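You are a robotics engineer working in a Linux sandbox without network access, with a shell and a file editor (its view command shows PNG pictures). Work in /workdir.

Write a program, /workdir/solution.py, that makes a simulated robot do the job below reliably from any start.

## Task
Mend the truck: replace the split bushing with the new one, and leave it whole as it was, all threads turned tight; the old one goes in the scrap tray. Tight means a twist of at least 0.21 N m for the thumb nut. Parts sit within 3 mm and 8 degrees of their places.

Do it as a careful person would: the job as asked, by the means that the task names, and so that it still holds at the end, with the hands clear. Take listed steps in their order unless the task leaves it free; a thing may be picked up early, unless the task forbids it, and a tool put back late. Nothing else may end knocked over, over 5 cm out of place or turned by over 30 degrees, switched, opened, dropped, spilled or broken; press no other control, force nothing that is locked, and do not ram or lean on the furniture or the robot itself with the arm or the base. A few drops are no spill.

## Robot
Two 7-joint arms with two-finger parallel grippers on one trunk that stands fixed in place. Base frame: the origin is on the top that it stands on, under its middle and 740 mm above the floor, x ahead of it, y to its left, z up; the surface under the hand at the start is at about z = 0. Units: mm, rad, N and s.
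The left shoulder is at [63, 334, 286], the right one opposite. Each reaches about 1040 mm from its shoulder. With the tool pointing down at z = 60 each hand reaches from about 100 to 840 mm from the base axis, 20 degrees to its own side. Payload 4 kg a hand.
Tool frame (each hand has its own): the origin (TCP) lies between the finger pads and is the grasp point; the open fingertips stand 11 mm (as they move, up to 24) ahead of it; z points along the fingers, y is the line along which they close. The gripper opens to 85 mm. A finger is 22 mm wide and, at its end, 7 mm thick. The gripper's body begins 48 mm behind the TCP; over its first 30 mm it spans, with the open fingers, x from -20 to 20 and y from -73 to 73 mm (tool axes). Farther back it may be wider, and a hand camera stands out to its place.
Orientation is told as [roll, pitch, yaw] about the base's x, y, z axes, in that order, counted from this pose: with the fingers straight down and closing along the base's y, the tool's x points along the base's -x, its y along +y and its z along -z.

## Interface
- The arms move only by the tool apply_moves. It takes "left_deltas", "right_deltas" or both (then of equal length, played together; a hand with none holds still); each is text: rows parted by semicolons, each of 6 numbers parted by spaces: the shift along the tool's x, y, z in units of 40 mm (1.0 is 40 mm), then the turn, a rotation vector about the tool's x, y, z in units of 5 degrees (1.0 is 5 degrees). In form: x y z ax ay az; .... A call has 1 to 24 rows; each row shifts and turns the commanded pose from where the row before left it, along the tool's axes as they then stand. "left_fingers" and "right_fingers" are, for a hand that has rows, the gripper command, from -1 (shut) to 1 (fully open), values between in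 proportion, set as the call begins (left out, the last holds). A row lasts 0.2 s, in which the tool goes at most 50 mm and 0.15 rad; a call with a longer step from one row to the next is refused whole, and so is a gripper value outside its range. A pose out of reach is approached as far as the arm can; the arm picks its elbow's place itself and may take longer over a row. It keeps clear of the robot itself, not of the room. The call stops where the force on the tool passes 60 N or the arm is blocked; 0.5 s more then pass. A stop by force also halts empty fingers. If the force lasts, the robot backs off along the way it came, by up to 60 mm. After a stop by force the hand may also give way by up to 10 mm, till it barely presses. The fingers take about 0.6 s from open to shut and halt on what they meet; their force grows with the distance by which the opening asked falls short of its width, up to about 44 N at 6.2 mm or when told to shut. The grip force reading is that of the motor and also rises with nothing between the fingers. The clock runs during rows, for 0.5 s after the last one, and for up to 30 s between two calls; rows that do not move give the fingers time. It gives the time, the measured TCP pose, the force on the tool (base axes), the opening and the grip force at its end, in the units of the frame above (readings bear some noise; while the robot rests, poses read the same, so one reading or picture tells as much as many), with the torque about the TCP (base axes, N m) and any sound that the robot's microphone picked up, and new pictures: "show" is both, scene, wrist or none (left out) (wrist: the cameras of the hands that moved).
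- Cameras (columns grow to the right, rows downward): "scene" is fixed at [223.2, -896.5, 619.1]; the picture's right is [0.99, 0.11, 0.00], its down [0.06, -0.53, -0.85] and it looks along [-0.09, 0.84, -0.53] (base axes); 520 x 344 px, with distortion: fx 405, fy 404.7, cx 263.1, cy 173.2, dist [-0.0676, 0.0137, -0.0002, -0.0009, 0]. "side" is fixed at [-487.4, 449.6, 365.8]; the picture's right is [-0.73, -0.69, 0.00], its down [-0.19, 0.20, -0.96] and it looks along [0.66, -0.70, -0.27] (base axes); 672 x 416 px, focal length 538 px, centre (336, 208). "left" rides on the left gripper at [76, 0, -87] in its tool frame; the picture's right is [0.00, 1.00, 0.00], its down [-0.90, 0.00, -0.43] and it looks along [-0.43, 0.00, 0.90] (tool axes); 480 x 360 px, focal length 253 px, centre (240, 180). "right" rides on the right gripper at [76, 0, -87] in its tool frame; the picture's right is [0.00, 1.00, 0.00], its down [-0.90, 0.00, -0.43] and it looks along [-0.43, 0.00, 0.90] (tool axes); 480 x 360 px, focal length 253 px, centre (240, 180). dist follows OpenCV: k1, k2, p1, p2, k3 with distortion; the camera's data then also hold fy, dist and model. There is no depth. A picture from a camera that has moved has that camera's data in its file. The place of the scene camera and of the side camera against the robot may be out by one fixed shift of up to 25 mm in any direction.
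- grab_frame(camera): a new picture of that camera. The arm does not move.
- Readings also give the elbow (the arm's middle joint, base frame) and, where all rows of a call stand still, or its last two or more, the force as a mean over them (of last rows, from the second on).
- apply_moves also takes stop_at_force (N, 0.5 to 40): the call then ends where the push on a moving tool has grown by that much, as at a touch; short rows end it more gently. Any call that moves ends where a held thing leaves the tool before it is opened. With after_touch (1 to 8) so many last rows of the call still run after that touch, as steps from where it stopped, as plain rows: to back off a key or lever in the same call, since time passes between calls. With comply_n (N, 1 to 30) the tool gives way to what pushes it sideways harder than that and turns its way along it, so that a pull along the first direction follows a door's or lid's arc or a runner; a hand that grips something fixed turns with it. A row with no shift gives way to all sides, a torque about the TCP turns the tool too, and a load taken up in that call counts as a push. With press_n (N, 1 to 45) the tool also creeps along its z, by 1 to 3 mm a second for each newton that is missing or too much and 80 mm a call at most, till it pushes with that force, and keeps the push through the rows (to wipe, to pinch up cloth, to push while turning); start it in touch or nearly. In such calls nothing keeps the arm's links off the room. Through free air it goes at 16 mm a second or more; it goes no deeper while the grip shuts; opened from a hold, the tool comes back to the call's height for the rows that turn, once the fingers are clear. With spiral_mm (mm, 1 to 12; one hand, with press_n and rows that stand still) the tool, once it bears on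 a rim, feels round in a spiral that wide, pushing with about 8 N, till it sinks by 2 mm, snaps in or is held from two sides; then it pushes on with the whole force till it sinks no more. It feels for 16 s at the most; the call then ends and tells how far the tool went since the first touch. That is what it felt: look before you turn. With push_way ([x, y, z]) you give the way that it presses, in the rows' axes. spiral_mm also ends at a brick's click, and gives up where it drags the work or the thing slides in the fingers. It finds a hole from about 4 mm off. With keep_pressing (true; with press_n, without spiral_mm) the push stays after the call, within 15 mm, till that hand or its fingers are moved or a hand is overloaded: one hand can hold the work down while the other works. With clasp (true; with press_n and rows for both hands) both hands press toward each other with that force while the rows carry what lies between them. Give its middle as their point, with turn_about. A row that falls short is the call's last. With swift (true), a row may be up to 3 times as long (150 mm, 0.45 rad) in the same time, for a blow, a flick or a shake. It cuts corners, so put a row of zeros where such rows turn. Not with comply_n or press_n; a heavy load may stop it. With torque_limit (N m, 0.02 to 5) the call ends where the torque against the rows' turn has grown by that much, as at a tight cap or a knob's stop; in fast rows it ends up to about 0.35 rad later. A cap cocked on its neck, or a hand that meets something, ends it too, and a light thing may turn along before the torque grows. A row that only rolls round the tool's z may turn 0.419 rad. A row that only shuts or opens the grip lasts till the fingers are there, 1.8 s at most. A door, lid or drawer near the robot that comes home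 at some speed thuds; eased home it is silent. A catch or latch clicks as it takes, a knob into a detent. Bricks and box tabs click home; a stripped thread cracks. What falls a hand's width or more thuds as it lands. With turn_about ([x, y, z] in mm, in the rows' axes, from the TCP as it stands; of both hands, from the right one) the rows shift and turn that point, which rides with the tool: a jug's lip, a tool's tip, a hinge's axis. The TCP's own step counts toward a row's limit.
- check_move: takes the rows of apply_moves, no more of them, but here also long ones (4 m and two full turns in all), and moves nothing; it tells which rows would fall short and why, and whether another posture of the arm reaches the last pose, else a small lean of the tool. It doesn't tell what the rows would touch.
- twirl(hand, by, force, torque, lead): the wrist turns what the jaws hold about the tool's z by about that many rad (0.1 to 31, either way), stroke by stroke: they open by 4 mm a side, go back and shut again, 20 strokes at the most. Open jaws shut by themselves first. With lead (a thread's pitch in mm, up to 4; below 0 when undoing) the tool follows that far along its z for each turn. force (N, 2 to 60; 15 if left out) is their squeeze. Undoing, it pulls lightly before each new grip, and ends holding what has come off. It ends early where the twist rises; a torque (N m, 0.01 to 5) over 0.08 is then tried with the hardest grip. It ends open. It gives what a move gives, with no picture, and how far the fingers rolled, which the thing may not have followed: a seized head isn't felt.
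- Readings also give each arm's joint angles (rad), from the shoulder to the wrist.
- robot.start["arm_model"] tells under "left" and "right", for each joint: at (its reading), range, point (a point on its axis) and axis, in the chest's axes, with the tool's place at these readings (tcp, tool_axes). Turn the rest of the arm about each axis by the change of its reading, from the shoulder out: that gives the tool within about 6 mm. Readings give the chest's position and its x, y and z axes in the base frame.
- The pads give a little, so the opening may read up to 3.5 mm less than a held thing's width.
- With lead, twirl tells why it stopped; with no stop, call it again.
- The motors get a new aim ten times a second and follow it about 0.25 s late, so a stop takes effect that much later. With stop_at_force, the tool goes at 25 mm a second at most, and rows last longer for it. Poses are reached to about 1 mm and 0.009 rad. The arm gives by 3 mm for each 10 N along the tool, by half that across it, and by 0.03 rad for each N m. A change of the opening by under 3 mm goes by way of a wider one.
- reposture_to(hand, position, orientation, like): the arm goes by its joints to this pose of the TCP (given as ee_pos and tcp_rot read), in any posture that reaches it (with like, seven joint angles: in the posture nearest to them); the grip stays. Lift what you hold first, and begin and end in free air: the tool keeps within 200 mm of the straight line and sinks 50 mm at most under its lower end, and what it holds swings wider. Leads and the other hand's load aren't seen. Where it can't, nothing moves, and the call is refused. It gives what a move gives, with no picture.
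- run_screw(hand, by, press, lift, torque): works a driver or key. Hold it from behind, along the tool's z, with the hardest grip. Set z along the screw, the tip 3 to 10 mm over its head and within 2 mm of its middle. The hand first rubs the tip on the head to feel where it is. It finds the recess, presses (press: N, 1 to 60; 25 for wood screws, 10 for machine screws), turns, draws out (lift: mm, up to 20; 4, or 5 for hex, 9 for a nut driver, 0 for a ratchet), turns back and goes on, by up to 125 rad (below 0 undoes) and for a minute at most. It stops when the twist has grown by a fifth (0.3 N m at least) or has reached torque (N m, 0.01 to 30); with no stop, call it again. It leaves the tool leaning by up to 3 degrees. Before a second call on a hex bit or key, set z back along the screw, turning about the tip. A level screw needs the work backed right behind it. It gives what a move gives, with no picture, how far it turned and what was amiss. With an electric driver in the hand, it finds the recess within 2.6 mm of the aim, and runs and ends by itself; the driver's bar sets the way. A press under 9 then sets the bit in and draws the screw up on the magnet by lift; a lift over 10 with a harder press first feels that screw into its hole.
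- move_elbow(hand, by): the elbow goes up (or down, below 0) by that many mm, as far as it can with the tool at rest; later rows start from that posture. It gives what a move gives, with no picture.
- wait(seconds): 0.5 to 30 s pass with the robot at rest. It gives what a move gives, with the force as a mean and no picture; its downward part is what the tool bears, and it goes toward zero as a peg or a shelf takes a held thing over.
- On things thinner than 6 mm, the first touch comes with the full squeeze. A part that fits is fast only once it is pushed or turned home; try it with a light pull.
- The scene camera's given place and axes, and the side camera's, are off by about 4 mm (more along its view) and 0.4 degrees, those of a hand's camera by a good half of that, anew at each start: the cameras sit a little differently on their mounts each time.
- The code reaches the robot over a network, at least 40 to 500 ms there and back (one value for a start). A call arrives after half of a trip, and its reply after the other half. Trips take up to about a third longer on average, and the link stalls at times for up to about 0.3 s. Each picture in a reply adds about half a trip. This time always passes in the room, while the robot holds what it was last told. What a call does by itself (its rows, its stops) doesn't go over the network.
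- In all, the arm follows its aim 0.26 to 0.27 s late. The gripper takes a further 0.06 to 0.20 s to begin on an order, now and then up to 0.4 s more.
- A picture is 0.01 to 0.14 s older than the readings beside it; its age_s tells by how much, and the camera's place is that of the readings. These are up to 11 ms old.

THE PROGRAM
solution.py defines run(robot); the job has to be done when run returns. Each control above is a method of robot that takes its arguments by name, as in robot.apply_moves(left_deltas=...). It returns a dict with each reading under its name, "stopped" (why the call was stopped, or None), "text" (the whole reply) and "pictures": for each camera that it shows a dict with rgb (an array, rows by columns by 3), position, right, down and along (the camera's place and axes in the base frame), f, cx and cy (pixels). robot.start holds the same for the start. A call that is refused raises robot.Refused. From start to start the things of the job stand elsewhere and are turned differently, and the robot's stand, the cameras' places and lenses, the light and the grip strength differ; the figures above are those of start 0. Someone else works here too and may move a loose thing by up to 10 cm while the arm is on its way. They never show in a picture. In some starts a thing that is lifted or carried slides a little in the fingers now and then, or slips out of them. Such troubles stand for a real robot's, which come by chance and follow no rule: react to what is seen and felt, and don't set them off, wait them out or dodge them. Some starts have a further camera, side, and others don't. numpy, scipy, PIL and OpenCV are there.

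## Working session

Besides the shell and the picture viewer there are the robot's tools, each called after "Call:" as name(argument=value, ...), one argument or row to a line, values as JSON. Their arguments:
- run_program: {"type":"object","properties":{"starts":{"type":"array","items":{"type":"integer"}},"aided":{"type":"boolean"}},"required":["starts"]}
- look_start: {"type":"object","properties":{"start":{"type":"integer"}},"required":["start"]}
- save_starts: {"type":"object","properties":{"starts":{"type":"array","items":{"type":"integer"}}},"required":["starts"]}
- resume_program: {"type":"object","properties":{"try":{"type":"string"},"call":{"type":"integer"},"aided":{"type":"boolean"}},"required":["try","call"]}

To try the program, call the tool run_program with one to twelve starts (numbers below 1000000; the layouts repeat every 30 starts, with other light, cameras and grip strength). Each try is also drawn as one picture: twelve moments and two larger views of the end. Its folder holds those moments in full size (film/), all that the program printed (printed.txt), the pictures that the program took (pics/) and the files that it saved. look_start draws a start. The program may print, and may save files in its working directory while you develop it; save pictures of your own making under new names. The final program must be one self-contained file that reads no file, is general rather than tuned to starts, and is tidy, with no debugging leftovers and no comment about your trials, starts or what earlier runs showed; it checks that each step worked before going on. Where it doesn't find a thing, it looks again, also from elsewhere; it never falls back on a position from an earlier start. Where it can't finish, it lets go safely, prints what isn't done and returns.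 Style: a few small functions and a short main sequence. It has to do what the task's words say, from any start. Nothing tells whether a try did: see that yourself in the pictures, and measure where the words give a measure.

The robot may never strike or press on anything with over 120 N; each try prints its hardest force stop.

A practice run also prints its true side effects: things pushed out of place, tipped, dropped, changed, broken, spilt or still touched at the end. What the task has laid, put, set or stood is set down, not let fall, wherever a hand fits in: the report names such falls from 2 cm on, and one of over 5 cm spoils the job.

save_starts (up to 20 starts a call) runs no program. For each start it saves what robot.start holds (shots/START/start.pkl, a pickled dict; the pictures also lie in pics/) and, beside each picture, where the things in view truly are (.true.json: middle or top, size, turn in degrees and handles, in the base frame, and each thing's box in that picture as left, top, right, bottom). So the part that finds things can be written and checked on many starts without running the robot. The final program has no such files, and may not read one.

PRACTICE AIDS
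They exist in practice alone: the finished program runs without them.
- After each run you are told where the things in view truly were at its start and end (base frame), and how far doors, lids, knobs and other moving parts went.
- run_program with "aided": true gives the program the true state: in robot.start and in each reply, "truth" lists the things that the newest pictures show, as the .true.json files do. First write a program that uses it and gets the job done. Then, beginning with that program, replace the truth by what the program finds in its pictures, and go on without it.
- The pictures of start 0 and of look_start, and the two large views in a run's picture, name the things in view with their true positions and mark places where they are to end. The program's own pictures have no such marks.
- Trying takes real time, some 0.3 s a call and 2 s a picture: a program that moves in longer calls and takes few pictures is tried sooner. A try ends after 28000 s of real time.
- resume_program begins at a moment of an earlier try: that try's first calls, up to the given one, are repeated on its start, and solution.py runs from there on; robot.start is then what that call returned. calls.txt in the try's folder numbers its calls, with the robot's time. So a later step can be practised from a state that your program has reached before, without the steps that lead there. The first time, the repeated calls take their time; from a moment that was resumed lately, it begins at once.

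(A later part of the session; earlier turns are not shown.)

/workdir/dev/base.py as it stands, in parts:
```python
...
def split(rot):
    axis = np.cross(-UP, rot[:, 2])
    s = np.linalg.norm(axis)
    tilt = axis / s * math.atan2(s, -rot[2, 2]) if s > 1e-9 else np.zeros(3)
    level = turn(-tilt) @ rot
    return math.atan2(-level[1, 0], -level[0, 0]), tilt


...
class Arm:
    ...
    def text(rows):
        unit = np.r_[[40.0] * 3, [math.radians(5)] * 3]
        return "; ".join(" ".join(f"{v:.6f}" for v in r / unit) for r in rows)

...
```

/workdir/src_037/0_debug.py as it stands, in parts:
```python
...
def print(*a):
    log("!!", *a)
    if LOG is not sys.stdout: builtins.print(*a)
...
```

Call:
run_program(
  starts=[143,144,145,146,147,148,149,150,151,152,153,154],
)

```text
start 143: the program ran to its end; ended at 649 s after 396 calls; force stops 0; side effects: none; picture: runs/037_start143/film.png
truly, at the start (base frame, mm): new bushing middle [379.0, -547.0, 8.0], turned -90.0 degrees; wheel hanger middle [363.0, -414.0, 67.0], turned -45.0 degrees; cone bushing middle [346.0, -431.0, 67.0], turned -45.0 degrees; thick washer middle [346.0, -431.0, 76.0], turned -45.0 degrees; thumb nut middle [346.0, -431.0, 87.0], turned -45.0 degrees; split bushing middle [346.0, -431.0, 48.0], turned -45.0 degrees; truck scrap top [99.0, -212.0, 4.0], turned -45.0 degrees; leaflet middle [600.0, -295.0, 133.0], turned -33.0 degrees; sun stick middle [332.0, 35.0, 9.0], turned -134.0 degrees; peg board middle [608.0, -665.0, 11.0], turned -45.0 degrees
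truly, at the end (base frame, mm): new bushing middle [347.0, -432.0, 47.0], turned -75.0 degrees; wheel hanger middle [364.0, -414.0, 67.0], turned -46.0 degrees; cone bushing middle [346.0, -431.0, 67.0], turned -60.0 degrees; thick washer middle [346.0, -432.0, 76.0], turned -46.0 degrees; thumb nut middle [346.0, -431.0, 87.0], turned -150.0 degrees; split bushing middle [101.0, -211.0, 12.0], turned 53.0 degrees; truck scrap top [99.0, -212.0, 4.0], turned -45.0 degrees; leaflet middle [600.0, -295.0, 133.0], turned -33.0 degrees; sun stick middle [332.0, 35.0, 9.0], turned -134.0 degrees; scrap tray middle [99.0, -212.0, 14.0], turned -45.0 degrees; peg board middle [608.0, -665.0, 11.0], turned -45.0 degrees

start 144: the program ran to its end; ended at 799 s after 419 calls; force stops 0; side effects: none; picture: runs/037_start144/film.png
truly, at the start (base frame, mm): new bushing middle [356.0, -525.0, 8.0], turned -68.0 degrees; wheel hanger middle [293.0, -344.0, 67.0], turned -45.0 degrees; cone bushing middle [276.0, -361.0, 67.0], turned -45.0 degrees; thick washer middle [276.0, -361.0, 76.0], turned -45.0 degrees; thumb nut middle [276.0, -361.0, 87.0], turned -45.0 degrees; split bushing middle [276.0, -361.0, 48.0], turned -45.0 degrees; truck scrap top [28.0, -141.0, 4.0], turned -45.0 degrees; leaflet middle [555.0, -175.0, 133.0], turned -36.0 degrees; peg board middle [537.0, -594.0, 11.0], turned -45.0 degrees; sun stick middle [262.0, 106.0, 9.0], turned -134.0 degrees
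truly, at the end (base frame, mm): new bushing middle [276.0, -360.0, 47.0], turned -160.0 degrees; wheel hanger middle [293.0, -343.0, 67.0], turned -45.0 degrees; cone bushing middle [275.0, -361.0, 67.0], turned 150.0 degrees; thick washer middle [275.0, -361.0, 76.0], turned -30.0 degrees; thumb nut middle [276.0, -361.0, 87.0], turned -89.0 degrees; split bushing middle [27.0, -141.0, 12.0], turned 90.0 degrees; truck scrap top [28.0, -142.0, 4.0], turned -45.0 degrees; sun stick middle [262.0, 106.0, 9.0], turned -134.0 degrees; leaflet middle [555.0, -175.0, 133.0], turned -36.0 degrees; scrap tray middle [28.0, -142.0, 14.0], turned -45.0 degrees; peg board middle [537.0, -594.0, 11.0], turned -45.0 degrees

start 145: the program ran to its end; ended at 695 s after 415 calls; force stops 0; side effects: none; picture: runs/037_start145/film.png
truly, at the start (base frame, mm): new bushing middle [435.0, -553.0, 8.0], turned -26.0 degrees; wheel hanger middle [328.0, -379.0, 67.0], turned -45.0 degrees; cone bushing middle [311.0, -396.0, 67.0], turned -45.0 degrees; thick washer middle [311.0, -396.0, 76.0], turned -45.0 degrees; thumb nut middle [311.0, -396.0, 87.0], turned -45.0 degrees; split bushing middle [311.0, -396.0, 48.0], turned -45.0 degrees; truck scrap top [64.0, -177.0, 4.0], turned -45.0 degrees; leaflet middle [510.0, -138.0, 133.0], turned -54.0 degrees; sun stick middle [297.0, 71.0, 9.0], turned -134.0 degrees; peg board middle [573.0, -629.0, 11.0], turned -45.0 degrees
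truly, at the end (base frame, mm): new bushing middle [311.0, -396.0, 47.0], turned -12.0 degrees; wheel hanger middle [329.0, -379.0, 67.0], turned -45.0 degrees; cone bushing middle [311.0, -396.0, 67.0], turned -45.0 degrees; thick washer middle [311.0, -396.0, 76.0], turned -42.0 degrees; thumb nut middle [311.0, -396.0, 87.0], turned -113.0 degrees; split bushing middle [68.0, -175.0, 12.0], turned 26.0 degrees; truck scrap top [64.0, -177.0, 4.0], turned -45.0 degrees; sun stick middle [297.0, 71.0, 9.0], turned -134.0 degrees; leaflet middle [510.0, -138.0, 133.0], turned -54.0 degrees; scrap tray middle [64.0, -177.0, 14.0], turned -45.0 degrees; peg board middle [573.0, -629.0, 11.0], turned -45.0 degrees

start 146: the program ran to its end; ended at 805 s after 454 calls; force stops 0; side effects: none; picture: runs/037_start146/film.png
truly, at the start (base frame, mm): new bushing middle [490.0, -725.0, 8.0], turned -26.0 degrees; wheel hanger middle [328.0, -379.0, 67.0], turned -45.0 degrees; cone bushing middle [311.0, -396.0, 67.0], turned -45.0 degrees; thick washer middle [311.0, -396.0, 76.0], turned -45.0 degrees; thumb nut middle [311.0, -396.0, 87.0], turned -45.0 degrees; split bushing middle [311.0, -396.0, 48.0], turned -45.0 degrees; truck scrap top [64.0, -177.0, 4.0], turned -45.0 degrees; leaflet middle [529.0, -225.0, 133.0], turned -61.0 degrees; sun stick middle [297.0, 71.0, 9.0], turned -134.0 degrees; peg board middle [573.0, -629.0, 11.0], turned -45.0 degrees
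truly, at the end (base frame, mm): new bushing middle [311.0, -396.0, 47.0], turned -88.0 degrees; wheel hanger middle [329.0, -378.0, 67.0], turned -46.0 degrees; cone bushing middle [311.0, -396.0, 67.0], turned -42.0 degrees; thick washer middle [311.0, -396.0, 76.0], turned 5.0 degrees; thumb nut middle [311.0, -396.0, 87.0], turned -103.0 degrees; split bushing middle [64.0, -176.0, 12.0], turned 96.0 degrees; truck scrap top [64.0, -177.0, 4.0], turned -45.0 degrees; leaflet middle [529.0, -225.0, 133.0], turned -61.0 degrees; sun stick middle [297.0, 71.0, 9.0], turned -134.0 degrees; scrap tray middle [64.0, -177.0, 14.0], turned -45.0 degrees; peg board middle [573.0, -629.0, 11.0], turned -45.0 degrees
Trying again: the thick washer has slipped out of the fingers.

start 147: the program ran to its end; ended at 776 s after 424 calls; force stops 0; side effects: none; picture: runs/037_start147/film.png
truly, at the start (base frame, mm): new bushing middle [460.0, -322.0, 8.0], turned -157.0 degrees; wheel hanger middle [293.0, -344.0, 67.0], turned -45.0 degrees; cone bushing middle [276.0, -361.0, 67.0], turned -45.0 degrees; thick washer middle [276.0, -361.0, 76.0], turned -45.0 degrees; thumb nut middle [276.0, -361.0, 87.0], turned -45.0 degrees; split bushing middle [276.0, -361.0, 48.0], turned -45.0 degrees; truck scrap top [28.0, -141.0, 4.0], turned -45.0 degrees; leaflet middle [489.0, -108.0, 133.0], turned -40.0 degrees; peg board middle [537.0, -594.0, 11.0], turned -45.0 degrees; sun stick middle [262.0, 106.0, 9.0], turned -134.0 degrees
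truly, at the end (base frame, mm): new bushing middle [276.0, -361.0, 47.0], turned 114.0 degrees; wheel hanger middle [293.0, -343.0, 67.0], turned -46.0 degrees; cone bushing middle [275.0, -361.0, 67.0], turned -29.0 degrees; thick washer middle [275.0, -361.0, 76.0], turned -16.0 degrees; thumb nut middle [276.0, -361.0, 87.0], turned 74.0 degrees; split bushing middle [31.0, -140.0, 12.0], turned -50.0 degrees; truck scrap top [28.0, -141.0, 4.0], turned -45.0 degrees; leaflet middle [489.0, -108.0, 133.0], turned -40.0 degrees; sun stick middle [262.0, 106.0, 9.0], turned -134.0 degrees; scrap tray middle [28.0, -141.0, 14.0], turned -45.0 degrees; peg board middle [537.0, -594.0, 11.0], turned -45.0 degrees

start 148: the program ran to its end; ended at 737 s after 415 calls; force stops 0; side effects: none; picture: runs/037_start148/film.png
truly, at the start (base frame, mm): new bushing middle [26.0, -144.0, 8.0], turned 157.0 degrees; wheel hanger middle [164.0, -150.0, 67.0], turned -90.0 degrees; cone bushing middle [140.0, -150.0, 67.0], turned -90.0 degrees; thick washer middle [140.0, -150.0, 76.0], turned -90.0 degrees; thumb nut middle [140.0, -150.0, 87.0], turned -90.0 degrees; split bushing middle [140.0, -150.0, 48.0], turned -90.0 degrees; truck scrap top [120.0, 180.0, 4.0], turned -90.0 degrees; leaflet middle [500.0, -224.0, 133.0], turned -103.0 degrees; peg board middle [160.0, -500.0, 11.0], turned -90.0 degrees
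truly, at the end (base frame, mm): new bushing middle [140.0, -150.0, 47.0], turned 172.0 degrees; wheel hanger middle [165.0, -150.0, 67.0], turned -90.0 degrees; cone bushing middle [140.0, -150.0, 67.0], turned -74.0 degrees; thick washer middle [140.0, -150.0, 76.0], turned -108.0 degrees; thumb nut middle [140.0, -150.0, 87.0], turned 114.0 degrees; split bushing middle [123.0, 173.0, 12.0], turned 39.0 degrees; truck scrap top [120.0, 180.0, 4.0], turned -90.0 degrees; leaflet middle [500.0, -224.0, 133.0], turned -103.0 degrees; scrap tray middle [120.0, 180.0, 14.0], turned -90.0 degrees; peg board middle [160.0, -500.0, 11.0], turned -90.0 degrees

start 149: the program ran to its end; ended at 748 s after 407 calls; force stops 0; side effects: none; picture: runs/037_start149/film.png
truly, at the start (base frame, mm): new bushing middle [365.0, -525.0, 8.0], turned -67.0 degrees; wheel hanger middle [293.0, -344.0, 67.0], turned -45.0 degrees; cone bushing middle [276.0, -361.0, 67.0], turned -45.0 degrees; thick washer middle [276.0, -361.0, 76.0], turned -45.0 degrees; thumb nut middle [276.0, -361.0, 87.0], turned -45.0 degrees; split bushing middle [276.0, -361.0, 48.0], turned -45.0 degrees; truck scrap top [28.0, -141.0, 4.0], turned -45.0 degrees; leaflet middle [383.0, -123.0, 133.0], turned -47.0 degrees; peg board middle [537.0, -594.0, 11.0], turned -45.0 degrees
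truly, at the end (base frame, mm): new bushing middle [276.0, -361.0, 47.0], turned -158.0 degrees; wheel hanger middle [293.0, -343.0, 67.0], turned -46.0 degrees; cone bushing middle [276.0, -361.0, 67.0], turned -44.0 degrees; thick washer middle [275.0, -361.0, 76.0], turned -27.0 degrees; thumb nut middle [276.0, -361.0, 87.0], turned -107.0 degrees; split bushing middle [31.0, -140.0, 12.0], turned 88.0 degrees; truck scrap top [28.0, -142.0, 4.0], turned -45.0 degrees; leaflet middle [383.0, -123.0, 133.0], turned -47.0 degrees; sun stick middle [262.0, 106.0, 9.0], turned -134.0 degrees; scrap tray middle [28.0, -142.0, 14.0], turned -45.0 degrees; peg board middle [537.0, -594.0, 11.0], turned -45.0 degrees

start 150: the program ran to its end; ended at 761 s after 379 calls; force stops 0; side effects: none; picture: runs/037_start150/film.png
truly, at the start (base frame, mm): new bushing middle [31.0, -220.0, 8.0], turned 78.0 degrees; wheel hanger middle [164.0, -150.0, 67.0], turned -90.0 degrees; cone bushing middle [140.0, -150.0, 67.0], turned -90.0 degrees; thick washer middle [140.0, -150.0, 76.0], turned -90.0 degrees; thumb nut middle [140.0, -150.0, 87.0], turned -90.0 degrees; split bushing middle [140.0, -150.0, 48.0], turned -90.0 degrees; truck scrap top [120.0, 180.0, 4.0], turned -90.0 degrees; leaflet middle [478.0, -199.0, 133.0], turned -73.0 degrees; peg board middle [160.0, -500.0, 11.0], turned -90.0 degrees; sun stick middle [460.0, 190.0, 9.0], turned -179.0 degrees
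truly, at the end (base frame, mm): new bushing middle [140.0, -150.0, 47.0], turned 78.0 degrees; wheel hanger middle [165.0, -150.0, 67.0], turned -91.0 degrees; cone bushing middle [140.0, -150.0, 67.0], turned -73.0 degrees; thick washer middle [139.0, -150.0, 76.0], turned -91.0 degrees; thumb nut middle [140.0, -150.0, 87.0], turned 146.0 degrees; split bushing middle [118.0, 178.0, 12.0], turned 9.0 degrees; truck scrap top [120.0, 180.0, 4.0], turned -90.0 degrees; leaflet middle [478.0, -199.0, 133.0], turned -73.0 degrees; scrap tray middle [120.0, 180.0, 14.0], turned -90.0 degrees; peg board middle [160.0, -500.0, 11.0], turned -90.0 degrees

start 151: the program ran to its end; ended at 794 s after 412 calls; force stops 0; side effects: none; picture: runs/037_start151/film.png
truly, at the start (base frame, mm): new bushing middle [257.0, -289.0, 8.0], turned -90.0 degrees; wheel hanger middle [164.0, -150.0, 67.0], turned -90.0 degrees; cone bushing middle [140.0, -150.0, 67.0], turned -90.0 degrees; thick washer middle [140.0, -150.0, 76.0], turned -90.0 degrees; thumb nut middle [140.0, -150.0, 87.0], turned -90.0 degrees; truck scrap top [120.0, 180.0, 4.0], turned -90.0 degrees; leaflet middle [462.0, -243.0, 133.0], turned -86.0 degrees; sun stick middle [460.0, 190.0, 9.0], turned -179.0 degrees; peg board middle [160.0, -500.0, 11.0], turned -90.0 degrees
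truly, at the end (base frame, mm): wheel hanger middle [165.0, -150.0, 67.0], turned -91.0 degrees; cone bushing middle [140.0, -150.0, 67.0], turned -60.0 degrees; thick washer middle [139.0, -150.0, 76.0], turned -136.0 degrees; thumb nut middle [140.0, -150.0, 87.0], turned 145.0 degrees; split bushing middle [118.0, 182.0, 12.0], turned 39.0 degrees; truck scrap top [120.0, 180.0, 4.0], turned -90.0 degrees; leaflet middle [462.0, -243.0, 133.0], turned -86.0 degrees; scrap tray middle [120.0, 180.0, 14.0], turned -90.0 degrees; peg board middle [160.0, -500.0, 11.0], turned -90.0 degrees
Trying again: the fingers have missed the new bushing.

start 152: the program ran to its end; ended at 807 s after 391 calls; force stops 0; side effects: none; picture: runs/037_start152/film.png
truly, at the start (base frame, mm): new bushing middle [290.0, -262.0, 8.0], turned 157.0 degrees; wheel hanger middle [164.0, -150.0, 67.0], turned -90.0 degrees; cone bushing middle [140.0, -150.0, 67.0], turned -90.0 degrees; thick washer middle [140.0, -150.0, 76.0], turned -90.0 degrees; thumb nut middle [140.0, -150.0, 87.0], turned -90.0 degrees; split bushing middle [140.0, -150.0, 48.0], turned -90.0 degrees; truck scrap top [120.0, 180.0, 4.0], turned -90.0 degrees; leaflet middle [475.0, -262.0, 133.0], turned -74.0 degrees; peg board middle [160.0, -500.0, 11.0], turned -90.0 degrees; sun stick middle [460.0, 190.0, 9.0], turned -179.0 degrees
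truly, at the end (base frame, mm): new bushing middle [140.0, -150.0, 47.0], turned 128.0 degrees; wheel hanger middle [165.0, -150.0, 67.0], turned -91.0 degrees; cone bushing middle [140.0, -150.0, 67.0], turned 119.0 degrees; thick washer middle [139.0, -150.0, 76.0], turned 61.0 degrees; thumb nut middle [140.0, -150.0, 87.0], turned 116.0 degrees; split bushing middle [120.0, 181.0, 12.0], turned 41.0 degrees; truck scrap top [120.0, 180.0, 4.0], turned -90.0 degrees; leaflet middle [475.0, -262.0, 133.0], turned -74.0 degrees; scrap tray middle [120.0, 180.0, 14.0], turned -90.0 degrees; peg board middle [160.0, -500.0, 11.0], turned -90.0 degrees

start 153: the program ran to its end; ended at 879 s after 508 calls; force stops 0; side effects: none; picture: runs/037_start153/film.png
truly, at the start (base frame, mm): new bushing middle [422.0, -604.0, 18.0], turned 107.0 degrees; wheel hanger middle [293.0, -344.0, 67.0], turned -45.0 degrees; cone bushing middle [276.0, -361.0, 67.0], turned -45.0 degrees; thick washer middle [276.0, -361.0, 76.0], turned -45.0 degrees; thumb nut middle [276.0, -361.0, 87.0], turned -45.0 degrees; split bushing middle [276.0, -361.0, 48.0], turned -45.0 degrees; truck scrap top [28.0, -141.0, 4.0], turned -45.0 degrees; leaflet middle [453.0, -138.0, 133.0], turned -59.0 degrees; peg board middle [407.0, -597.0, 11.0], turned -44.0 degrees; sun stick middle [262.0, 106.0, 9.0], turned -134.0 degrees
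truly, at the end (base frame, mm): new bushing middle [276.0, -361.0, 47.0], turned 45.0 degrees; wheel hanger middle [293.0, -343.0, 67.0], turned -46.0 degrees; cone bushing middle [276.0, -361.0, 67.0], turned -101.0 degrees; thick washer middle [275.0, -361.0, 76.0], turned 5.0 degrees; thumb nut middle [276.0, -361.0, 87.0], turned -159.0 degrees; split bushing middle [28.0, -139.0, 12.0], turned 146.0 degrees; truck scrap top [28.0, -141.0, 4.0], turned -45.0 degrees; leaflet middle [453.0, -138.0, 133.0], turned -59.0 degrees; peg board middle [408.0, -597.0, 11.0], turned -43.0 degrees; sun stick middle [262.0, 106.0, 9.0], turned -134.0 degrees; scrap tray middle [28.0, -141.0, 14.0], turned -45.0 degrees
Trying again: the fingers have missed the cone bushing.
Trying again: the cone bushing does not go down the kingpin.

start 154: the program ran to its end; ended at 799 s after 477 calls; force stops 0; side effects: none; picture: runs/037_start154/film.png
truly, at the start (base frame, mm): new bushing middle [507.0, -648.0, 18.0], turned 177.0 degrees; wheel hanger middle [293.0, -344.0, 67.0], turned -45.0 degrees; cone bushing middle [276.0, -361.0, 67.0], turned -45.0 degrees; thick washer middle [276.0, -361.0, 76.0], turned -45.0 degrees; thumb nut middle [276.0, -361.0, 87.0], turned -45.0 degrees; split bushing middle [276.0, -361.0, 48.0], turned -45.0 degrees; leaflet middle [411.0, -156.0, 133.0], turned -51.0 degrees; peg board middle [506.0, -682.0, 11.0], turned -80.0 degrees
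truly, at the end (base frame, mm): new bushing middle [276.0, -361.0, 47.0], turned -153.0 degrees; wheel hanger middle [293.0, -343.0, 67.0], turned -45.0 degrees; cone bushing middle [275.0, -361.0, 67.0], turned -103.0 degrees; thick washer middle [275.0, -361.0, 76.0], turned -28.0 degrees; thumb nut middle [276.0, -361.0, 87.0], turned -47.0 degrees; split bushing middle [31.0, -140.0, 12.0], turned -49.0 degrees; truck scrap top [29.0, -141.0, 4.0], turned -45.0 degrees; leaflet middle [411.0, -156.0, 133.0], turned -51.0 degrees; sun stick middle [262.0, 106.0, 9.0], turned -134.0 degrees; scrap tray middle [29.0, -141.0, 14.0], turned -45.0 degrees
Trying again: something beside the new bushing is in the fingers' way.
```

View /workdir/runs/037_start151/film.png

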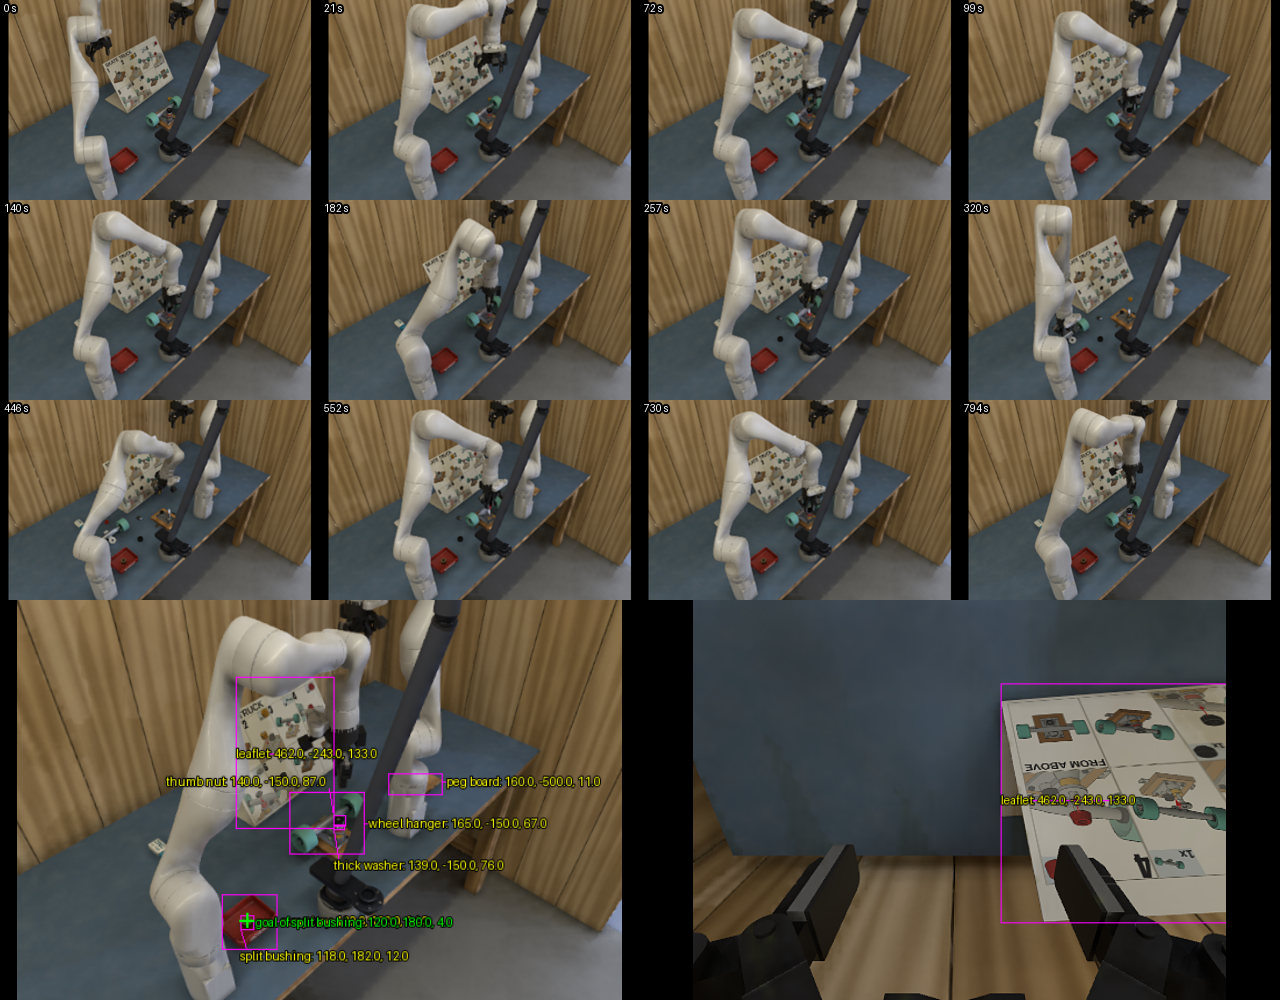

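```bash
cd /workdir && ls runs/037_start151 runs/037_start151/film && ls runs/037_start151/pics | tail -8 && tail -25 runs/037_start151/calls.txt | cut -c1-220
```

```text
runs/037_start151:
calls.txt
film
film.png
pics
printed.txt
solution.py

runs/037_start151/film:
00_0s.png
01_21s.png
02_72s.png
03_99s.png
04_140s.png
05_182s.png
06_257s.png
07_320s.png
08_446s.png
09_552s.png
10_730s.png
11_794s.png
449_left.json
449_left.png
453_left.json
453_left.png
457_left.json
457_left.png
460_left.json
460_left.png
388 743.4 s apply_moves
389 744.6 s apply_moves
390 749.0 s apply_moves
391 750.9 s apply_moves
392 752.0 s apply_moves
393 756.7 s apply_moves
394 769.0 s twirl
395 770.5 s apply_moves
396 772.1 s apply_moves
397 772.4 s check_move
398 773.6 s apply_moves
399 773.9 s grab_frame
400 774.2 s check_move
401 777.2 s reposture_to
402 780.3 s apply_moves
403 780.6 s grab_frame
404 781.0 s check_move
405 784.2 s apply_moves
406 787.1 s reposture_to
407 787.4 s grab_frame
408 787.8 s check_move
409 790.9 s apply_moves
410 791.2 s grab_frame
411 792.8 s apply_moves
412 794.0 s apply_moves
```

```bash
cd /workdir && python3 - <<'EOF'
from PIL import Image
import glob
fs=sorted(glob.glob('runs/037_start151/pics/*_left.png'))[-4:]
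im=Image.new('RGB',(1440,1080))
for i,f in enumerate(fs):
    im.paste(Image.open(f).convert('RGB').resize((720,540),Image.LANCZOS),((i%2)*720,(i//2)*540))
im.save('viz/end151.png')
EOF
```

```text
(no output)
```

View /workdir/viz/end151.png

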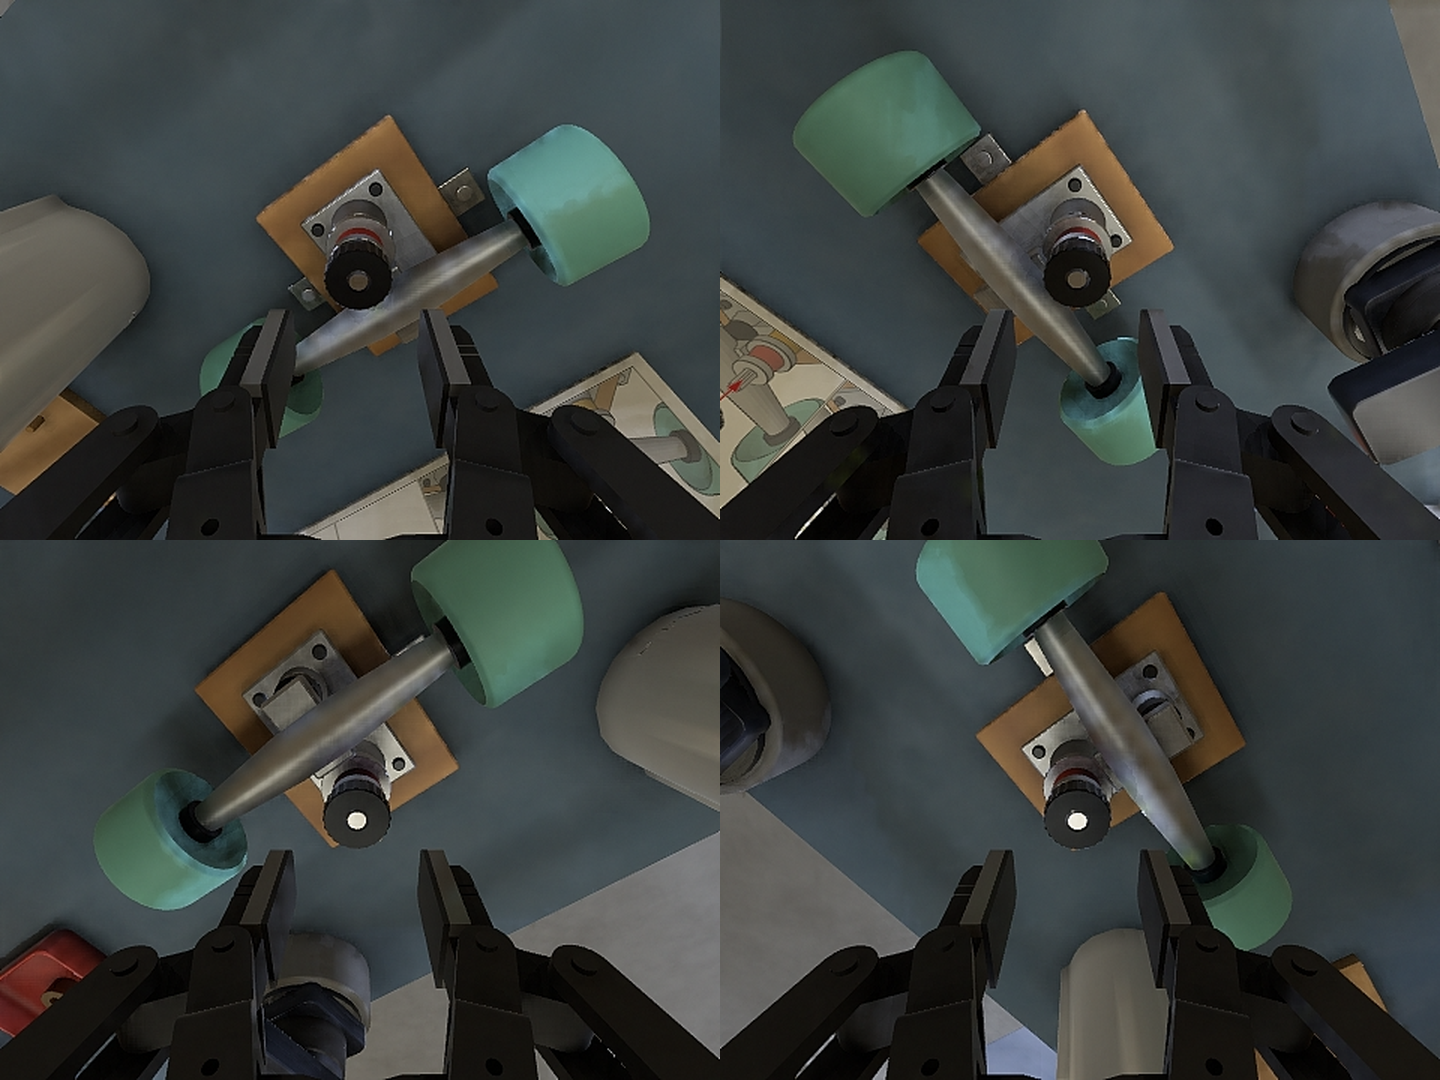

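```bash
cd /workdir && python3 - <<'EOF'
from PIL import Image, ImageDraw
import glob
fs=sorted(glob.glob('runs/037_start151/pics/*_left.png'))
print(len(fs),[f.split('/')[-1][:3] for f in fs])
fs=fs[-20:-8]
im=Image.new('RGB',(1600,900))
for i,f in enumerate(fs):
    t=Image.open(f).convert('RGB').resize((400,300),Image.LANCZOS); ImageDraw.Draw(t).text((4,4),f.split('/')[-1],fill='yellow')
    im.paste(t,((i%4)*400,(i//4)*300))
im.save('viz/mid151.png')
EOF
```

```text
37 ['000', '003', '006', '021', '024', '028', '033', '036', '040', '045', '048', '133', '155', '178', '184', '202', '219', '226', '232', '245', '248', '254', '264', '280', '296', '306', '316', '323', '337', '349', '363', '375', '389', '449', '453', '457', '460']
```

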